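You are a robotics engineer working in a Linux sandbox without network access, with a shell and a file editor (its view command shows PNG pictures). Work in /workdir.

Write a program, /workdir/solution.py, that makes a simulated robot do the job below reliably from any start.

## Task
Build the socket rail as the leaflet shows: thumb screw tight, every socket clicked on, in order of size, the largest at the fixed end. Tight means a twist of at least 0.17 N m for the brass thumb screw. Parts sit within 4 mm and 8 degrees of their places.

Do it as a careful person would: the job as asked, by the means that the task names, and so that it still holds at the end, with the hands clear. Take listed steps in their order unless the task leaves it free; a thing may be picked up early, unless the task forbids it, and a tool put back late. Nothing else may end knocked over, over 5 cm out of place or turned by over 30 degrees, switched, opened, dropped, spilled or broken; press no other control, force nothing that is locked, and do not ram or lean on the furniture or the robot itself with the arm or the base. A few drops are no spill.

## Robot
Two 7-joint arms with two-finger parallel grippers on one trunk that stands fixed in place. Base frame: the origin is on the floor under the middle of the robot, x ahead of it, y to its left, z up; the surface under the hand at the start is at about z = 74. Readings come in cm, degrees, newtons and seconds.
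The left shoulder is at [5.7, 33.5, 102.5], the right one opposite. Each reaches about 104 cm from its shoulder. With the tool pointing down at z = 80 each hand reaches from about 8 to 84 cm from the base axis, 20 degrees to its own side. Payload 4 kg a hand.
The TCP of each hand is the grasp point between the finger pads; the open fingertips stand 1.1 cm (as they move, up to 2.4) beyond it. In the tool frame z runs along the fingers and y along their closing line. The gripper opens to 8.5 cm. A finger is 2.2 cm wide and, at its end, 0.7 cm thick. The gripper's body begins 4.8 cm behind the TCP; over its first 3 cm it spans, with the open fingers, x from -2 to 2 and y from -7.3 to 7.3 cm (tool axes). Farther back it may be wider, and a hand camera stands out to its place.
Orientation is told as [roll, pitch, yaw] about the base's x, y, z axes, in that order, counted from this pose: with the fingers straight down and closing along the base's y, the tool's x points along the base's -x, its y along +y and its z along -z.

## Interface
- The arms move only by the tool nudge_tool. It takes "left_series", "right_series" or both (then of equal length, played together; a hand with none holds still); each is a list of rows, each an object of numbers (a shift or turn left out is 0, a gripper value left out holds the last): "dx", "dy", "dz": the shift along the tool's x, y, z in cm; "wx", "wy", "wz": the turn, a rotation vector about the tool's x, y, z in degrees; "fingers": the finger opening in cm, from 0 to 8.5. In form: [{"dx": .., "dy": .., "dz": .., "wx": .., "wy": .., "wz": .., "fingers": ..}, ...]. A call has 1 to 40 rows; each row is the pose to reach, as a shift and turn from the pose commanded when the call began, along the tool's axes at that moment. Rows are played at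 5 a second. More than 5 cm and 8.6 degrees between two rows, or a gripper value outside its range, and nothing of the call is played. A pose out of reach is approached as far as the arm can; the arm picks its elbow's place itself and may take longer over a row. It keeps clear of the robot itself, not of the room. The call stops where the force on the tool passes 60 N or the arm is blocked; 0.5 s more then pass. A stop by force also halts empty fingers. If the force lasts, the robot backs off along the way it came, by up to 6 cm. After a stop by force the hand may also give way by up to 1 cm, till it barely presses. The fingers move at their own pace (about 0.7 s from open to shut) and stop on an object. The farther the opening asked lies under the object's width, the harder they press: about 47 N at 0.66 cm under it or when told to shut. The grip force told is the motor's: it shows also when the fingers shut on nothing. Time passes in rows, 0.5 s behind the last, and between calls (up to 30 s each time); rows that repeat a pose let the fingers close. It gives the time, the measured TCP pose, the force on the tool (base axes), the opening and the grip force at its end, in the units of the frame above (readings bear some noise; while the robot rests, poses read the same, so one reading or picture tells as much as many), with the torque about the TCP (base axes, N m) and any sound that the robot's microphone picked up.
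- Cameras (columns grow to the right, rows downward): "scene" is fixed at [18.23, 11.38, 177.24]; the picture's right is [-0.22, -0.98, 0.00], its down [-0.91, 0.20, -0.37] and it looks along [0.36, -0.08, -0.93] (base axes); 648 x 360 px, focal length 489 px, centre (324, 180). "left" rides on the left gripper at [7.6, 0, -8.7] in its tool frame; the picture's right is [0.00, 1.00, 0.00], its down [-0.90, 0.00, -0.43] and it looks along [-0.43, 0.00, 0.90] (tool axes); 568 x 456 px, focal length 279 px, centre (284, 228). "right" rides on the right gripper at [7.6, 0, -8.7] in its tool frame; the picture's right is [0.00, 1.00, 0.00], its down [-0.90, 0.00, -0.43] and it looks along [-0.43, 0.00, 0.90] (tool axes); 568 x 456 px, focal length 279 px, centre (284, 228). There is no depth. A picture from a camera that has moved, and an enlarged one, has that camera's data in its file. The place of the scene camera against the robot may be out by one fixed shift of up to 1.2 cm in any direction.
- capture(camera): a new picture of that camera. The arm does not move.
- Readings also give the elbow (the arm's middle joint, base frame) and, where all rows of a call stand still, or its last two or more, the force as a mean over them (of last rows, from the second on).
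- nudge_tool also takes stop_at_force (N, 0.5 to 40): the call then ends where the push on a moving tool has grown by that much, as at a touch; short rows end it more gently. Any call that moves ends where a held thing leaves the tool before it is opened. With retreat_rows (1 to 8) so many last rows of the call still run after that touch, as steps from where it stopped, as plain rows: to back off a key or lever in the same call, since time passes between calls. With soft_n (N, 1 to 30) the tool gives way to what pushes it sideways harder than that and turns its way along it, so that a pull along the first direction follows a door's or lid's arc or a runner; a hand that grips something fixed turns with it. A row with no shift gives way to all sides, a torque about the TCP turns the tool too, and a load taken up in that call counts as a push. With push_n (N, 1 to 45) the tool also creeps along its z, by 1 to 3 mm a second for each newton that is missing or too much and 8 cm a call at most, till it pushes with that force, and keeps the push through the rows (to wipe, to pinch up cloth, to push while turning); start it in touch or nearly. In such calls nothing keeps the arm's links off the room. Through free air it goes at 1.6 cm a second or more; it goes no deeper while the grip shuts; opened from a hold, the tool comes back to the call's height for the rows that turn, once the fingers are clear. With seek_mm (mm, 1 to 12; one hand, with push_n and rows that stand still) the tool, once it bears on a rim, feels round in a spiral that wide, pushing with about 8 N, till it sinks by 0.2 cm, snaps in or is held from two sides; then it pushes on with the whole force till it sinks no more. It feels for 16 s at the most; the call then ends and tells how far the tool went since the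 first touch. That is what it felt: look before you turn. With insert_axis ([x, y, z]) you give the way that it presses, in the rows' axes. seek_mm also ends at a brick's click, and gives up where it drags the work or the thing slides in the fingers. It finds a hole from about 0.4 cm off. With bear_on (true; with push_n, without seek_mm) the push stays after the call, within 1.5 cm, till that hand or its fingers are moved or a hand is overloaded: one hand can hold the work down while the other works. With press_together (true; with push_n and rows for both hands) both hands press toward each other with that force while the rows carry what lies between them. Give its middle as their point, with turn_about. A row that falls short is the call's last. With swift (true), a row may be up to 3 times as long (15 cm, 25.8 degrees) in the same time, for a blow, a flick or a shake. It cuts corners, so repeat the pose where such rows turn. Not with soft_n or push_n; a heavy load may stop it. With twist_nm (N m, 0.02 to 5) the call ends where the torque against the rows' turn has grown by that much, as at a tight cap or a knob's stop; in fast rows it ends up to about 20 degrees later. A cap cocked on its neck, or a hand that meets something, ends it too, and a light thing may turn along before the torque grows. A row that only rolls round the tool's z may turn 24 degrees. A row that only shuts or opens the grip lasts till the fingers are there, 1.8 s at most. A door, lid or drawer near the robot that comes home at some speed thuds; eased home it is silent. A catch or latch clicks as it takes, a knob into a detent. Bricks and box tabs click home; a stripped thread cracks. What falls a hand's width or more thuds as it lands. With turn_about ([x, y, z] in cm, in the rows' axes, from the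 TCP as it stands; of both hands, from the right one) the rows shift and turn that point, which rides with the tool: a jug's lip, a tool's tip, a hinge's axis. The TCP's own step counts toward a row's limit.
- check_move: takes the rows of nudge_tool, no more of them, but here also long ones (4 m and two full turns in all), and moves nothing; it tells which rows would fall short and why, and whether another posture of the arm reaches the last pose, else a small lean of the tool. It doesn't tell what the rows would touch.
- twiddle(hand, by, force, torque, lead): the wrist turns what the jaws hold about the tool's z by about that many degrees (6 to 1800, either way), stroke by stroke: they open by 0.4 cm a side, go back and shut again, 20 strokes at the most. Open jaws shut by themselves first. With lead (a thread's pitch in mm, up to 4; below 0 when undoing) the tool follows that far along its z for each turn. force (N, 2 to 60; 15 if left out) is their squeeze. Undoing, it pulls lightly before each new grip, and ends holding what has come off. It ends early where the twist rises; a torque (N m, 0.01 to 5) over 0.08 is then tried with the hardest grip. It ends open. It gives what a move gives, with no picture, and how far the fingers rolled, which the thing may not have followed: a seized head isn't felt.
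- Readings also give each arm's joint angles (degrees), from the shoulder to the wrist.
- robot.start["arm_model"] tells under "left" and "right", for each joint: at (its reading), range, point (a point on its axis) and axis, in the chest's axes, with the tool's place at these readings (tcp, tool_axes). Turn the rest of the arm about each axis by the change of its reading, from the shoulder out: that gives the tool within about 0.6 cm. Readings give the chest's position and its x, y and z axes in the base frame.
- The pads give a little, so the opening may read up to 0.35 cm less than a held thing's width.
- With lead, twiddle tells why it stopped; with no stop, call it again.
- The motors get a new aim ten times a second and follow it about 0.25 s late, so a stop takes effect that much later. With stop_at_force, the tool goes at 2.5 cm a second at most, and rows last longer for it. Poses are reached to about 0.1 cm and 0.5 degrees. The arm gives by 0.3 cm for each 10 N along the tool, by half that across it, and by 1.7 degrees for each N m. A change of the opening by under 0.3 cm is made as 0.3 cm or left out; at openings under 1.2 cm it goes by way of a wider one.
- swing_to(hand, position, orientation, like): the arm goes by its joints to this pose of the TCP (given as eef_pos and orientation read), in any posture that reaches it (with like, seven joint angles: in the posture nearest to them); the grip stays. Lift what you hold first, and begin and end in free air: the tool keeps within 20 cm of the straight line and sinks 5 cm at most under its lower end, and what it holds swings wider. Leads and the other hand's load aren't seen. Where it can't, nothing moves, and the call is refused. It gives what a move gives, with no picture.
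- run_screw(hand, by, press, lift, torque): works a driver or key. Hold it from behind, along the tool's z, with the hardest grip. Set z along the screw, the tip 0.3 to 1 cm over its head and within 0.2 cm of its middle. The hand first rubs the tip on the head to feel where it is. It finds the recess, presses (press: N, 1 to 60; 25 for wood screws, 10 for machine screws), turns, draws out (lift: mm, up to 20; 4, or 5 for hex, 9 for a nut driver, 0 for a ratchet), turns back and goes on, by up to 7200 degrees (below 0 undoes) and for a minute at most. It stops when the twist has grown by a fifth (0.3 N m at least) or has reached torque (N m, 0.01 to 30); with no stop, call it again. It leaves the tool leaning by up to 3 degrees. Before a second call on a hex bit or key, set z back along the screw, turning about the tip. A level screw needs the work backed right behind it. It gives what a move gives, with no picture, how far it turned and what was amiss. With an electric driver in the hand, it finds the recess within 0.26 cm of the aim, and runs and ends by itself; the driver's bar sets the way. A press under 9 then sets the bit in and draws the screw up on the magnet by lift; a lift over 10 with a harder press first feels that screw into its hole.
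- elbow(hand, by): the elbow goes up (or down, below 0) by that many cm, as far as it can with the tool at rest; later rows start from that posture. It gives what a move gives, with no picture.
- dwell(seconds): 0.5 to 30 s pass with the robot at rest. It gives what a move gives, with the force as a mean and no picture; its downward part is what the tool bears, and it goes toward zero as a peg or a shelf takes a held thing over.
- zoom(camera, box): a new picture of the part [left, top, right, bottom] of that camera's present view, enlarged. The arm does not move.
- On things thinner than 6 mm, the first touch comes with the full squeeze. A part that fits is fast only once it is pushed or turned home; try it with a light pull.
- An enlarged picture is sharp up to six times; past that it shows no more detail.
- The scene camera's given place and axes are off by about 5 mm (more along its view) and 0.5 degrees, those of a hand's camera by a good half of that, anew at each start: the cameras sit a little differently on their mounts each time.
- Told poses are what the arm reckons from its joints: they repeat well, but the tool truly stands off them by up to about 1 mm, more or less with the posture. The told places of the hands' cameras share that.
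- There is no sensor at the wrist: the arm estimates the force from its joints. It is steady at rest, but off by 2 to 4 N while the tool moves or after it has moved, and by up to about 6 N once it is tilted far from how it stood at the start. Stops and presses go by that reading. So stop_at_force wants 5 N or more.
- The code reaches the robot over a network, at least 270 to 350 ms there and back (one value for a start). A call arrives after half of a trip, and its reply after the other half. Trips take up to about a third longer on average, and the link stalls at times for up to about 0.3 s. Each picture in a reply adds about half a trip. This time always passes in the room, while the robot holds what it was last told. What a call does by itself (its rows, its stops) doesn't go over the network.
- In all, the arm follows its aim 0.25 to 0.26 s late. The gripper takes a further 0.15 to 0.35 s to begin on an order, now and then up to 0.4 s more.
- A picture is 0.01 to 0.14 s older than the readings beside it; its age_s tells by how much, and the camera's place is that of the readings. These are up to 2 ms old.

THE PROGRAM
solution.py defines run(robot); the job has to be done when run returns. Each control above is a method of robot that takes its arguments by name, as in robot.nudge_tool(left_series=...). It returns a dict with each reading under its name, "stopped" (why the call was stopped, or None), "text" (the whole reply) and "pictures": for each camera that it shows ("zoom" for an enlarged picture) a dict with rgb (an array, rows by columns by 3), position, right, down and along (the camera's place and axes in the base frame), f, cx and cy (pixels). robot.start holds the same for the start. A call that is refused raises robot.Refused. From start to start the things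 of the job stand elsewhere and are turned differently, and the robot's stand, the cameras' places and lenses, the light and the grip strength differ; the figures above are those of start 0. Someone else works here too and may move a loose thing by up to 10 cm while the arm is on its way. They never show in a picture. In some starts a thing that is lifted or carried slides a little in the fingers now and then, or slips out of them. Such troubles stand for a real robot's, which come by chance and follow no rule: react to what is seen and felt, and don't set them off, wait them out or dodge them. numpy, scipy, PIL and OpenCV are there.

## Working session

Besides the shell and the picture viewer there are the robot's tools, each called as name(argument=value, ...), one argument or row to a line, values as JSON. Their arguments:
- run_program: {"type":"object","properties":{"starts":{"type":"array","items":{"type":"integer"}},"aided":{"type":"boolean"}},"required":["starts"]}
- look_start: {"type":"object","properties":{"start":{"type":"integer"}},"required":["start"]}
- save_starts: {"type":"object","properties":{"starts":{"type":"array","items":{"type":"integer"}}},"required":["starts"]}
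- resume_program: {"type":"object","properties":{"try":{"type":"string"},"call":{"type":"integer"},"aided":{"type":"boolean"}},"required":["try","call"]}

Start 0 reads:
time: 0.0
left_eef_pos: [53.05, 30.59, 102.87]
left_orientation: [0.0, 0.0, 0.1]
left_ft_force: [0.0, 0.0, 0.0]
left_moment: [0.0, 0.0, 0.0]
left_grip_width: 8.52
left_grip_force: 0.1
left_joint angles: [-29.0, 32.9, -55.3, 79.1, 26.9, 81.7, 154.3]
left_elbow: [25.19, 44.62, 138.1]
right_eef_pos: [50.94, -18.93, 101.63]
right_orientation: [0.1, 0.1, -0.2]
right_ft_force: [0.0, 0.0, 0.0]
right_moment: [0.0, 0.0, 0.0]
right_grip_width: 8.52
right_grip_force: 0.0
right_joint angles: [-12.9, 32.0, -50.8, 80.8, 24.7, 78.8, 141.5]
right_elbow: [27.18, -38.6, 138.41]
chest position: [-0.0, 0.02, 102.48]
chest axes: [[1.0, 0.0, 0.0], [0.0, 1.0, 0.0], [0.0, 0.0, 1.0]]
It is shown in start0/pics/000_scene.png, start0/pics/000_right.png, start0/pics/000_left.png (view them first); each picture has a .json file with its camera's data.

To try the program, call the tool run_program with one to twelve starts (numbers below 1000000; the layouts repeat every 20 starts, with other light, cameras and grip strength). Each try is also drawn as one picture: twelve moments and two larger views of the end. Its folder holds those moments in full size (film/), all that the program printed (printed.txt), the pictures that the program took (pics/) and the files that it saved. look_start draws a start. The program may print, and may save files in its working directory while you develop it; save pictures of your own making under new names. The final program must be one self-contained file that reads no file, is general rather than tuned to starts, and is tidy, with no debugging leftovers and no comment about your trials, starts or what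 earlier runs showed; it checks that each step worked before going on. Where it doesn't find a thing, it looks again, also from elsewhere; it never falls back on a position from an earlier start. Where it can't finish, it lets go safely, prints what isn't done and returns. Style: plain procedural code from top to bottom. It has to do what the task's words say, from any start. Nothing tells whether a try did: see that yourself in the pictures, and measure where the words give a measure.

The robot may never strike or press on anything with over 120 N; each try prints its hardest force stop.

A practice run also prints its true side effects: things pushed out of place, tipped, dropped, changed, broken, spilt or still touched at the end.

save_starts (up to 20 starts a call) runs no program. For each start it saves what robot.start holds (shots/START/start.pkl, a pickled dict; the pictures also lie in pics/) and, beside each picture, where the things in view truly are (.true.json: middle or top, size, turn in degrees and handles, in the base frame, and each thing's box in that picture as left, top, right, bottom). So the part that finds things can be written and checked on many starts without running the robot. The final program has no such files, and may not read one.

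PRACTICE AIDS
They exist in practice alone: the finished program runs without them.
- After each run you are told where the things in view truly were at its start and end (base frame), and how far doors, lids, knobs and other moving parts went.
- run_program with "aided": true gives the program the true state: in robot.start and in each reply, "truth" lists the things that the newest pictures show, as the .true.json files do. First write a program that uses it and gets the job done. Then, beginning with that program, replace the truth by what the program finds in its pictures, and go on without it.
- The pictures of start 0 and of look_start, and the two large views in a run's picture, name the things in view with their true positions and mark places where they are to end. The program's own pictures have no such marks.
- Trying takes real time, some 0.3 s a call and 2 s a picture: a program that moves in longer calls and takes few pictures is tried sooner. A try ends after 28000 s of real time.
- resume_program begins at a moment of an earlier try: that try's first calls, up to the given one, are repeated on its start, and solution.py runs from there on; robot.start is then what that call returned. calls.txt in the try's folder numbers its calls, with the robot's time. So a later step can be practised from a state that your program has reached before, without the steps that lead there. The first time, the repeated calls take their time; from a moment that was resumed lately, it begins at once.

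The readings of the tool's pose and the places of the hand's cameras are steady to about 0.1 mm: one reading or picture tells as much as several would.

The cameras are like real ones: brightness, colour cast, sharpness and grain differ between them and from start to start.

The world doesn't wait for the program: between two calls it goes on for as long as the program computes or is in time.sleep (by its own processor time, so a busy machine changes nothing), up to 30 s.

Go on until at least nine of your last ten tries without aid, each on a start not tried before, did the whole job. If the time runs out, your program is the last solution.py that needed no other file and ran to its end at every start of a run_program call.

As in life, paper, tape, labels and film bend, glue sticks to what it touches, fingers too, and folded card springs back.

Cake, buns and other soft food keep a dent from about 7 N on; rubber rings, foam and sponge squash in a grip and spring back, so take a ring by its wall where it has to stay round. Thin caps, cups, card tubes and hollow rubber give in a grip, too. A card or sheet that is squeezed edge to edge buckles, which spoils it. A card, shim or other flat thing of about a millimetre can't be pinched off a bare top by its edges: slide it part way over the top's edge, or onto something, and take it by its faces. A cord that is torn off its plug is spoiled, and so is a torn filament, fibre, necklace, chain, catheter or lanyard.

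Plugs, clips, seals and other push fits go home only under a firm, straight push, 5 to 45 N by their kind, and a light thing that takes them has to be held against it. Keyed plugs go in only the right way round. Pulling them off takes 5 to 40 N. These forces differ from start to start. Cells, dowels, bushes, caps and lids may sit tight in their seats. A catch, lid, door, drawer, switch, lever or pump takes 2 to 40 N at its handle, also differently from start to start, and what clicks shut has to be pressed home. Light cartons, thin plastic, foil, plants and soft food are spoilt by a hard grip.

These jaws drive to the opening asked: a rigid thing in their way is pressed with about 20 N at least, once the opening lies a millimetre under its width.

```bash
cd /workdir; ls -laR . | head -50; cat start0/pics/*.json; nproc; python3 -V; python3 -c "import cv2, scipy, numpy; print(cv2.__version__, scipy.__version__, numpy.__version__)"
```

```text
.:
total 16
drwxr-xr-x  4 agent agent 4096 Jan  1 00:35 .
drwxr-xr-x 22 root  root  4096 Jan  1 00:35 ..
drwxr-xr-x  2 agent agent 4096 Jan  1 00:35 pics
drwxr-xr-x  3 agent agent 4096 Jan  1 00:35 start0

./pics:
total 8
drwxr-xr-x 2 agent agent 4096 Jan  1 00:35 .
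drwxr-xr-x 4 agent agent 4096 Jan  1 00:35 ..

./start0:
total 12
drwxr-xr-x 3 agent agent 4096 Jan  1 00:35 .
drwxr-xr-x 4 agent agent 4096 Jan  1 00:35 ..
drwxr-xr-x 2 agent agent 4096 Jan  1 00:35 pics

./start0/pics:
total 1064
drwxr-xr-x 2 agent agent   4096 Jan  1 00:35 .
drwxr-xr-x 3 agent agent   4096 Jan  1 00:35 ..
-rw-r--r-- 1 agent agent    194 Jan  1  1970 000_left.json
-rw-r--r-- 1 agent agent 383244 Jan  1  1970 000_left.png
-rw-r--r-- 1 agent agent    193 Jan  1  1970 000_right.json
-rw-r--r-- 1 agent agent 333818 Jan  1  1970 000_right.png
-rw-r--r-- 1 agent agent    193 Jan  1  1970 000_scene.json
-rw-r--r-- 1 agent agent 346479 Jan  1  1970 000_scene.png
{"position": [45.41, 30.52, 111.55], "right": [-0.0006, 1.0, -0.0009], "down": [0.9019, 0.001, 0.4319], "along": [0.4319, -0.0005, -0.9019], "f": 279.0, "cx": 284.0, "cy": 228.0, "age_s": 0.041}{"position": [43.34, -18.9, 110.38], "right": [0.0036, 1.0, 0.0005], "down": [0.9027, -0.0034, 0.4303], "along": [0.4303, -0.001, -0.9027], "f": 279.0, "cx": 284.0, "cy": 228.0, "age_s": 0.043}{"position": [18.23, 11.38, 177.24], "right": [-0.2155, -0.9765, 0.0], "down": [-0.9081, 0.2004, -0.3676], "along": [0.359, -0.0792, -0.93], "f": 488.7, "cx": 324.0, "cy": 180.0, "age_s": 0.06}2
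Python 3.13.15
4.12.0 1.16.1 2.3.5
```

View /workdir/start0/pics/000_scene.png

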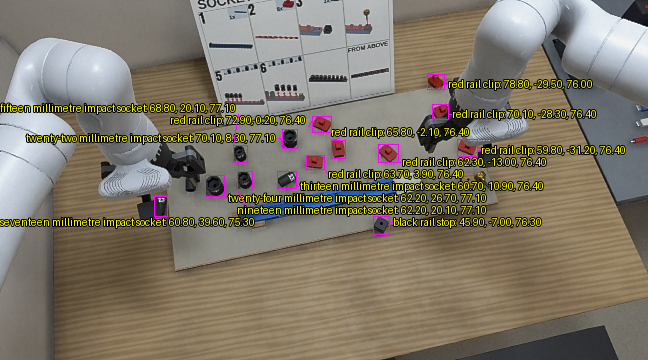

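View /workdir/start0/pics/000_right.png

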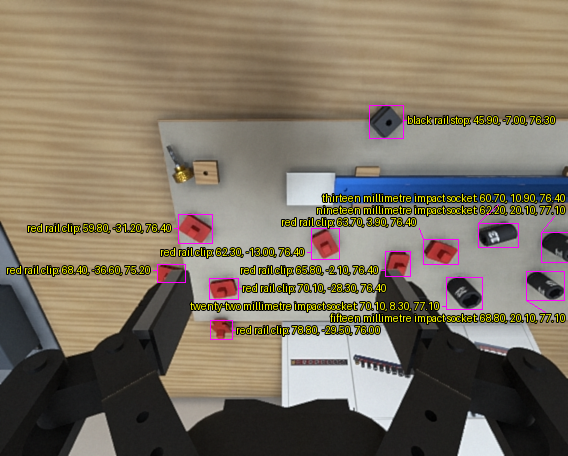

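View /workdir/start0/pics/000_left.png

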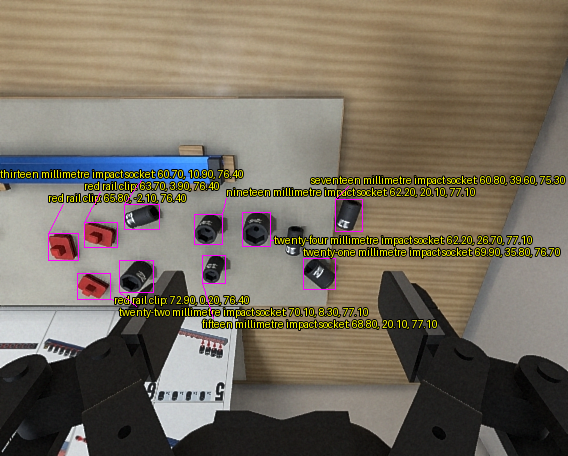

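save_starts(
  starts=[0,1,2,3,4,5,6,7,8,9,10,11,12,13,14,15,16,17,18,19],
)

```text
shots/0: start.pkl, pics/000_scene.true.json, pics/000_right.true.json, pics/000_left.true.json
shots/1: start.pkl, pics/000_scene.true.json, pics/000_right.true.json, pics/000_left.true.json
shots/2: start.pkl, pics/000_scene.true.json, pics/000_right.true.json, pics/000_left.true.json
shots/3: start.pkl, pics/000_scene.true.json, pics/000_right.true.json, pics/000_left.true.json
shots/4: start.pkl, pics/000_scene.true.json, pics/000_right.true.json, pics/000_left.true.json
shots/5: start.pkl, pics/000_scene.true.json, pics/000_right.true.json, pics/000_left.true.json
shots/6: start.pkl, pics/000_scene.true.json, pics/000_right.true.json, pics/000_left.true.json
shots/7: start.pkl, pics/000_scene.true.json, pics/000_right.true.json, pics/000_left.true.json
shots/8: start.pkl, pics/000_scene.true.json, pics/000_right.true.json, pics/000_left.true.json
shots/9: start.pkl, pics/000_scene.true.json, pics/000_right.true.json, pics/000_left.true.json
shots/10: start.pkl, pics/000_scene.true.json, pics/000_right.true.json, pics/000_left.true.json
shots/11: start.pkl, pics/000_scene.true.json, pics/000_right.true.json, pics/000_left.true.json
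shots/12: start.pkl, pics/000_scene.true.json, pics/000_right.true.json, pics/000_left.true.json
shots/13: start.pkl, pics/000_scene.true.json, pics/000_right.true.json, pics/000_left.true.json
shots/14: start.pkl, pics/000_scene.true.json, pics/000_right.true.json, pics/000_left.true.json
shots/15: start.pkl, pics/000_scene.true.json, pics/000_right.true.json, pics/000_left.true.json
shots/16: start.pkl, pics/000_scene.true.json, pics/000_right.true.json, pics/000_left.true.json
shots/17: start.pkl, pics/000_scene.true.json, pics/000_right.true.json, pics/000_left.true.json
shots/18: start.pkl, pics/000_scene.true.json, pics/000_right.true.json, pics/000_left.true.json
shots/19: start.pkl, pics/000_scene.true.json, pics/000_right.true.json, pics/000_left.true.json
```

```bash
cd /workdir; cat > solution.py <<'E'
import numpy as np
from PIL import Image
def run(robot):
    print({k:v for k,v in robot.start.items() if k!='pictures'})
    r=robot.zoom(camera='scene',box=[190,0,400,110])
    print(r['text'])
    r=robot.zoom(camera='scene',box=[195,0,300,60])
    r=robot.zoom(camera='scene',box=[290,0,395,60])
    r=robot.zoom(camera='scene',box=[200,50,305,110])
    r=robot.zoom(camera='scene',box=[295,40,400,100])
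    r=robot.zoom(camera='scene',box=[200,130,430,250])
    r=robot.zoom(camera='right',box=[140,120,260,216])
    r=robot.zoom(camera='right',box=[280,100,430,220])
    r=robot.zoom(camera='right',box=[300,210,450,330])
    r=robot.zoom(camera='left',box=[170,130,370,300])
E
```

```text
(no output)
```

run_program(
  starts=[0],
  aided=true,
)

```text
start 0: the program ran to its end; ended at 6 s after 10 calls; force stops 0; side effects: none; picture: runs/002_start0/film.png
truly, at the start (base frame, cm): red rail clip middle [65.8, -2.1, 76.4], turned -4.0 degrees; red rail clip middle [72.9, 0.2, 76.4], turned 50.0 degrees; red rail clip middle [68.4, -36.6, 75.2], turned -107.0 degrees; red rail clip middle [59.8, -31.2, 76.4], turned 52.0 degrees; red rail clip middle [62.3, -13.0, 76.4], turned -149.0 degrees; red rail clip middle [63.7, 3.9, 76.4], turned -110.0 degrees; red rail clip middle [70.1, -28.3, 76.4], turned -80.0 degrees; red rail clip middle [78.8, -29.5, 76.0], turned -173.0 degrees; black rail stop middle [45.9, -7.0, 76.3], turned -133.0 degrees; twenty-four millimetre impact socket middle [62.2, 26.7, 77.1], turned -90.0 degrees; twenty-two millimetre impact socket middle [70.1, 8.3, 77.1], turned -36.0 degrees; twenty-one millimetre impact socket middle [69.9, 35.8, 76.7], turned -134.0 degrees; nineteen millimetre impact socket middle [62.2, 20.1, 77.1], turned -90.0 degrees; seventeen millimetre impact socket middle [60.8, 39.6, 75.3], turned -12.0 degrees; fifteen millimetre impact socket middle [68.8, 20.1, 77.1], turned -90.0 degrees; thirteen millimetre impact socket middle [60.7, 10.9, 76.4], turned -70.0 degrees
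truly, at the end (base frame, cm): red rail clip middle [65.8, -2.1, 76.4], turned -4.0 degrees; red rail clip middle [72.9, 0.2, 76.4], turned 50.0 degrees; red rail clip middle [68.4, -36.6, 75.2], turned -107.0 degrees; red rail clip middle [59.8, -31.2, 76.4], turned 52.0 degrees; red rail clip middle [62.3, -13.0, 76.4], turned -149.0 degrees; red rail clip middle [63.7, 3.9, 76.4], turned -110.0 degrees; red rail clip middle [70.1, -28.3, 76.4], turned -80.0 degrees; red rail clip middle [78.8, -29.5, 76.0], turned -173.0 degrees; black rail stop middle [45.9, -7.0, 76.3], turned -133.0 degrees; twenty-four millimetre impact socket middle [62.2, 26.7, 77.1], turned -90.0 degrees; twenty-two millimetre impact socket middle [70.1, 8.3, 77.1], turned -36.0 degrees; twenty-one millimetre impact socket middle [69.9, 35.8, 76.7], turned -134.0 degrees; nineteen millimetre impact socket middle [62.2, 20.1, 77.1], turned -90.0 degrees; seventeen millimetre impact socket middle [60.8, 39.6, 75.3], turned -12.0 degrees; fifteen millimetre impact socket middle [68.8, 20.1, 77.1], turned -90.0 degrees; thirteen millimetre impact socket middle [60.7, 10.9, 76.4], turned -70.0 degrees
90.0, 'tilt': 0, 'foot_top_z': [75.2, 79.0]}, {'name': 'twenty-two millimetre impact socket', 'centre': [70.1, 8.3, 77.1], 'size': [3.2, 3.2, 3.8], 'yaw': -36.0, 'tilt': 0, 'foot_top_z': [75.2, 79.0]}, {'name': 'twenty-one millimetre impact socket', 'centre': [69.9, 35.8, 76.7], 'size': [3.1, 3.1, 3.8], 'yaw': -134.0, 'tilt': 91, 'foot_top_z': [75.2, 78.3]}, {'name': 'nineteen millimetre impact socket', 'centre': [62.2, 20.1, 77.1], 'size': [2.9, 2.9, 3.8], 'yaw': -90.0, 'tilt': 0, 'foot_top_z': [75.2, 79.0]}, {'name': 'seventeen millimetre impact socket', 'centre': [60.8, 39.6, 75.3], 'size': [2.7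, 2.7, 3.8], 'yaw': -12.0, 'tilt': 90, 'foot_top_z': [74.0, 76.7]}, {'name': 'fifteen millimetre impact socket', 'centre': [68.8, 20.1, 77.1], 'size': [2.5, 2.5, 3.8], 'yaw': -90.0, 'tilt': 0, 'foot_top_z': [75.2, 79.0]}, {'name': 'thirteen millimetre impact socket', 'centre': [60.7, 10.9, 76.4], 'size': [2.4, 2.4, 3.8], 'yaw': -70.0, 'tilt': 90, 'foot_top_z': [75.2, 77.6]}], 'arm_model': {'left': {'at': [-29.03, 32.95, -55.33, 79.05, 26.9, 81.68, 154.27], 'range': [[-175.0, 175.0], [-126.0, 126.0], [-175.0, 175.0], [2.0, 145.0], [-175.0, 175.0], [-117.0, 117.0], [-175.0, 175.0]], 'point': [[6.0, 33.0, -12.84], [5.74, 33.47, 0.0], [15.44, 39.58, 17.65], [25.23, 44.6, 35.59], [43.61, 35.14, 32.87], [53.05, 30.59, 31.34], [53.05, 30.57, 14.59]], 'axis': [[0.0, 0.0, -1.0], [-0.4852, 0.8744, 0.0], [0.4756, 0.2639, 0.8392], [0.3274, 0.8323, -0.4473], [0.892, -0.4285, -0.1444], [0.4331, 0.9014, 0.0004], [0.0004, 0.0003, -1.0]], 'slides': [False, False, False, False, False, False, False], 'tcp': [53.06, 30.58, 0.39], 'tool_axes': [[-1.0, -0.0011, -0.0004], [-0.0011, 1.0, 0.0002], [0.0004, 0.0003, -1.0]]}, 'right': {'at': [-12.87, 31.99, -50.84, 80.75, 24.66, 78.83, 141.45], 'range': [[-175.0, 175.0], [-126.0, 126.0], [-175.0, 175.0], [2.0, 145.0], [-175.0, 175.0], [-117.0, 117.0], [-175.0, 175.0]], 'point': [[6.0, -33.0, -12.84], [5.88, -33.52, 0.0], [16.6, -36.63, 17.84], [27.15, -38.63, 35.95], [42.86, -25.44, 32.17], [50.99, -18.97, 30.11], [50.96, -18.94, 13.37]], 'axis': [[0.0, 0.0, 1.0], [0.2228, 0.9749, 0.0], [-0.5165, 0.118, -0.8481], [-0.5004, 0.7621, 0.4108], [-0.7688, -0.6094, 0.194], [-0.6209, 0.7839, 0.0017], [0.0012, -0.0012, 1.0]], 'slides': [False, False, False, False, False, False, False], 'tcp': [50.94, -18.92, -0.84], 'tool_axes': [[-1.0, 0.0029, 0.0012], [0.0029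, 1.0, 0.0012], [-0.0012, 0.0012, -1.0]]}}}
3.09 times; it has an f, cx and cy of its own
```

```bash
cd /workdir; ls -R runs | head -60; cat runs/002_start0/printed.txt | head -c 3000; cat shots/0/pics/000_right.true.json; cat runs/002_start0/calls.txt
```

```text
runs:
002_start0

runs/002_start0:
calls.txt
film
film.png
pics
printed.txt
solution.py

runs/002_start0/film:
00_0s.png
01_0s.png
02_0s.png
03_5s.png
04_5s.png
05_5s.png
06_5s.png
07_5s.png
08_5s.png
09_6s.png
10_6s.png
11_6s.png

runs/002_start0/pics:
000_left.json
000_left.png
000_right.json
000_right.png
000_scene.json
000_scene.png
001_zoom.json
001_zoom.png
002_zoom.json
002_zoom.png
003_zoom.json
003_zoom.png
004_zoom.json
004_zoom.png
005_zoom.json
005_zoom.png
006_zoom.json
006_zoom.png
007_zoom.json
007_zoom.png
008_zoom.json
008_zoom.png
009_zoom.json
009_zoom.png
011_zoom.json
011_zoom.png
{'stopped': None, 'text': 'time: 0.0\nleft_eef_pos: [53.05, 30.59, 102.87]\nleft_orientation: [0.0, 0.0, 0.1]\nleft_ft_force: [0.0, 0.0, 0.0]\nleft_moment: [0.0, 0.0, 0.0]\nleft_grip_width: 8.52\nleft_grip_force: 0.1\nleft_joint angles: [-29.0, 32.9, -55.3, 79.1, 26.9, 81.7, 154.3]\nleft_elbow: [25.19, 44.62, 138.1]\nright_eef_pos: [50.94, -18.93, 101.63]\nright_orientation: [0.1, 0.1, -0.2]\nright_ft_force: [0.0, 0.0, 0.0]\nright_moment: [0.0, 0.0, 0.0]\nright_grip_width: 8.52\nright_grip_force: 0.0\nright_joint angles: [-12.9, 32.0, -50.8, 80.8, 24.7, 78.8, 141.5]\nright_elbow: [27.18, -38.6, 138.41]\nchest position: [-0.0, 0.02, 102.48]\nchest axes: [[1.0, 0.0, 0.0], [0.0, 1.0, 0.0], [0.0, 0.0, 1.0]]', 'time': 0.0, 'left_eef_pos': [53.05, 30.59, 102.87], 'left_orientation': [0.0, 0.0, 0.1], 'left_ft_force': [0.0, 0.0, 0.0], 'left_moment': [0.0, 0.0, 0.0], 'left_grip_width': 8.52, 'left_grip_force': 0.1, 'left_joint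 angles': [-29.0, 32.9, -55.3, 79.1, 26.9, 81.7, 154.3], 'left_elbow': [25.19, 44.62, 138.1], 'right_eef_pos': [50.94, -18.93, 101.63], 'right_orientation': [0.1, 0.1, -0.2], 'right_ft_force': [0.0, 0.0, 0.0], 'right_moment': [0.0, 0.0, 0.0], 'right_grip_width': 8.52, 'right_grip_force': 0.0, 'right_joint angles': [-12.9, 32.0, -50.8, 80.8, 24.7, 78.8, 141.5], 'right_elbow': [27.18, -38.6, 138.41], 'chest position': [-0.0, 0.02, 102.48], 'chest axes': [[1.0, 0.0, 0.0], [0.0, 1.0, 0.0], [0.0, 0.0, 1.0]], 'truth': [{'name': 'red rail clip', 'centre': [65.8, -2.1, 76.4], 'size': [3.8, 2.8, 2.5], 'yaw': -4.0, 'tilt': 0, 'foot_top_z': [75.2, 77.7]}, {'name': 'red rail clip', 'centre': [72.9, 0.2, 76.4], 'size': [3.8, 2.8, 2.5], 'yaw': 50.0, 'tilt': 0, 'foot_top_z': [75.2, 77.7]}, {'name': 'red rail clip', 'centre': [68.4, -36.6, 75.2], 'size': [3.8, 2.8, 2.5], 'yaw': -107.0, 'tilt': 0, 'foot_top_z': [74.0, 76.5]}, {'name': 'red rail clip', 'centre': [59.8, -31.2, 76.4], 'size': [3.8, 2.8, 2.5], 'yaw': 52.0, 'tilt': 0, 'foot_top_z': [75.2, 77.7]}, {'name': 'red rail clip', 'centre': [62.3, -13.0, 76.4], 'size': [3.8, 2.8, 2.5], 'yaw': -149.0, 'tilt': 0, 'foot_top_z': [75.2, 77.7]}, {'name': 'red rail clip', 'centre': [63.7, 3.9, 76.4], 'size': [3.8, 2.8, 2.5], 'yaw': -110.0, 'tilt': 0, 'foot_top_z': [75.2, 77.7]}, {'name': 'red rail clip', 'centre': [70.1, -28.3, 76.4], 'size': [3.8, 2.8, 2.5], 'yaw': -80.0, 'tilt': 0, 'foot_top_z': [75.2, 77.7]}, {'name': 'red rail clip', 'centre': [78.8, -29.5, 76.0], 'size': [3.8, 2.8, 2.5], 'yaw': -173.0, 'tilt': 30, 'foot_top_z': [73.9, 78.1]}, {'name': 'black rail stop', 'centre': [45.9, -7.0, 76.3], 'size': [2.7, 2.8, 2.2], 'yaw': -133.0, 'tilt': 0, 'foot_top_z': [75.2, 77.4]}, {'name': 'twenty-four millimetre impact socket', 'centre':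 [62.2, 26.7, 77.1], 'size': [3.5, 3.5, 3.8], 'yaw': -90.0, 'tilt': 0, 'foot_top_z': [75.2, 79.0]}, {'name': 'twenty-two millimetre impact socket', 'centre': [70.1, 8.3, 77.1], 'size': [3.2, 3.2, 3.8], 'yaw': -36.0, 'tilt': 0, 'foot_top_z': [75.2, 79.0]}, {'name': 'twe{"time_s": 0.0, "things": [{"name": "red rail clip", "centre": [65.8, -2.1, 76.4], "size": [3.8, 2.8, 2.5], "yaw": -4.0, "tilt": 0, "foot_top_z": [75.2, 77.7], "box": [385, 251, 410, 276]}, {"name": "red rail clip", "centre": [72.9, 0.2, 76.4], "size": [3.8, 2.8, 2.5], "yaw": 50.0, "tilt": 0, "foot_top_z": [75.2, 77.7]}, {"name": "red rail clip", "centre": [68.4, -36.6, 75.2], "size": [3.8, 2.8, 2.5], "yaw": -107.0, "tilt": 0, "foot_top_z": [74.0, 76.5], "box": [157, 264, 185, 282]}, {"name": "red rail clip", "centre": [59.8, -31.2, 76.4], "size": [3.8, 2.8, 2.5], "yaw": 52.0, "tilt": 0, "foot_top_z": [75.2, 77.7], "box": [178, 214, 212, 243]}, {"name": "red rail clip", "centre": [62.3, -13.0, 76.4], "size": [3.8, 2.8, 2.5], "yaw": -149.0, "tilt": 0, "foot_top_z": [75.2, 77.7], "box": [311, 228, 339, 259]}, {"name": "red rail clip", "centre": [63.7, 3.9, 76.4], "size": [3.8, 2.8, 2.5], "yaw": -110.0, "tilt": 0, "foot_top_z": [75.2, 77.7], "box": [423, 239, 458, 264]}, {"name": "red rail clip", "centre": [70.1, -28.3, 76.4], "size": [3.8, 2.8, 2.5], "yaw": -80.0, "tilt": 0, "foot_top_z": [75.2, 77.7], "box": [209, 278, 238, 299]}, {"name": "red rail clip", "centre": [78.8, -29.5, 76.0], "size": [3.8, 2.8, 2.5], "yaw": -173.0, "tilt": 30, "foot_top_z": [73.9, 78.1], "box": [210, 320, 232, 339]}, {"name": "black rail stop", "centre": [45.9, -7.0, 76.3], "size": [2.7, 2.8, 2.2], "yaw": -133.0, "tilt": 0, "foot_top_z": [75.2, 77.4], "box": [369, 105, 403, 138]}, {"name": "twenty-four millimetre impact socket", "centre":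 [62.2, 26.7, 77.1], "size": [3.5, 3.5, 3.8], "yaw": -90.0, "tilt": 0, "foot_top_z": [75.2, 79.0]}, {"name": "twenty-two millimetre impact socket", "centre": [70.1, 8.3, 77.1], "size": [3.2, 3.2, 3.8], "yaw": -36.0, "tilt": 0, "foot_top_z": [75.2, 79.0], "box": [446, 277, 482, 309]}, {"name": "twenty-one millimetre impact socket", "centre": [69.9, 35.8, 76.7], "size": [3.1, 3.1, 3.8], "yaw": -134.0, "tilt": 91, "foot_top_z": [75.2, 78.3]}, {"name": "nineteen millimetre impact socket", "centre": [62.2, 20.1, 77.1], "size": [2.9, 2.9, 3.8], "yaw": -90.0, "tilt": 0, "foot_top_z": [75.2, 79.0], "box": [541, 232, 568, 262]}, {"name": "seventeen millimetre impact socket", "centre": [60.8, 39.6, 75.3], "size": [2.7, 2.7, 3.8], "yaw": -12.0, "tilt": 90, "foot_top_z": [74.0, 76.7]}, {"name": "fifteen millimetre impact socket", "centre": [68.8, 20.1, 77.1], "size": [2.5, 2.5, 3.8], "yaw": -90.0, "tilt": 0, "foot_top_z": [75.2, 79.0], "box": [526, 271, 564, 300]}, {"name": "thirteen millimetre impact socket", "centre": [60.7, 10.9, 76.4], "size": [2.4, 2.4, 3.8], "yaw": -70.0, "tilt": 90, "foot_top_z": [75.2, 77.6], "box": [478, 223, 518, 247]}]}1 0.2 s zoom
2 0.8 s zoom
3 1.5 s zoom
4 2.1 s zoom
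5 2.8 s zoom
6 3.4 s zoom
7 3.9 s zoom
8 4.6 s zoom
9 5.2 s zoom
10 5.8 s zoom
```

View /workdir/runs/002_start0/film.png

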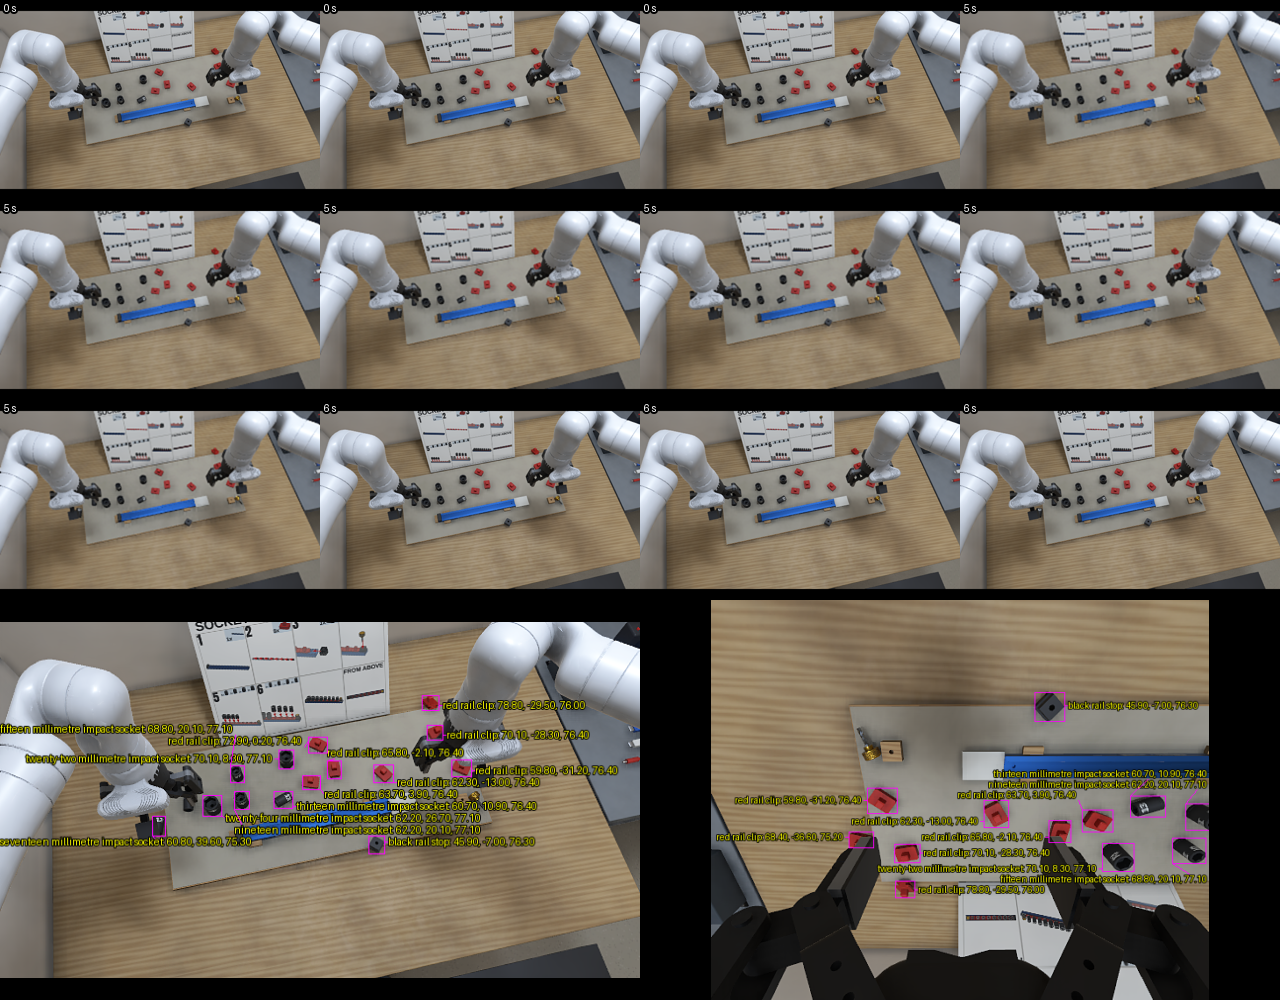

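View /workdir/runs/002_start0/pics/001_zoom.png

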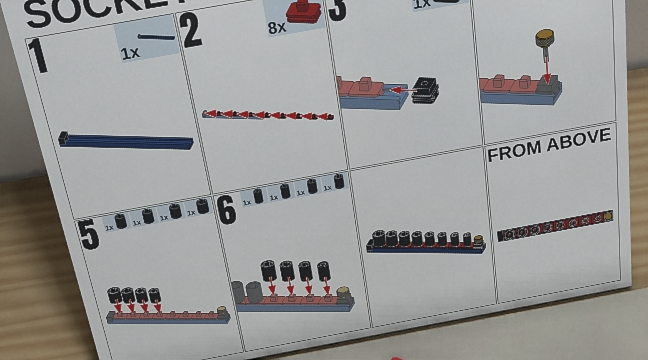

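```bash
cd /workdir; cat > mont.py <<'E'
import sys
from PIL import Image
def mont(files,out,cols=2,scale=1.0):
    ims=[Image.open(f).convert('RGB') if isinstance(f,str) else Image.fromarray(f) for f in files]
    ims=[i.resize((int(i.width*scale),int(i.height*scale)),Image.LANCZOS) for i in ims]
    w=max(i.width for i in ims);h=max(i.height for i in ims)
    rows=(len(ims)+cols-1)//cols
    M=Image.new('RGB',(w*cols,h*rows))
    for k,i in enumerate(ims): M.paste(i,((k%cols)*w,(k//cols)*h))
    M.save(out)
if __name__=='__main__':
    mont(sys.argv[4:],sys.argv[1],int(sys.argv[2]),float(sys.argv[3]))
E
P=runs/002_start0/pics; python3 mont.py m1.png 2 1 $P/002_zoom.png $P/003_zoom.png $P/004_zoom.png $P/005_zoom.png; python3 mont.py m2.png 2 1 $P/007_zoom.png $P/008_zoom.png $P/009_zoom.png $P/011_zoom.png; cat $P/007_zoom.json
```

```text
{"position": [43.34, -18.9, 110.38], "right": [0.0036, 1.0, 0.0005], "down": [0.9027, -0.0035, 0.4303], "along": [0.4303, -0.001, -0.9027], "f": 1320.5, "cx": 681.6, "cy": 512.0, "age_s": 0.044}
```

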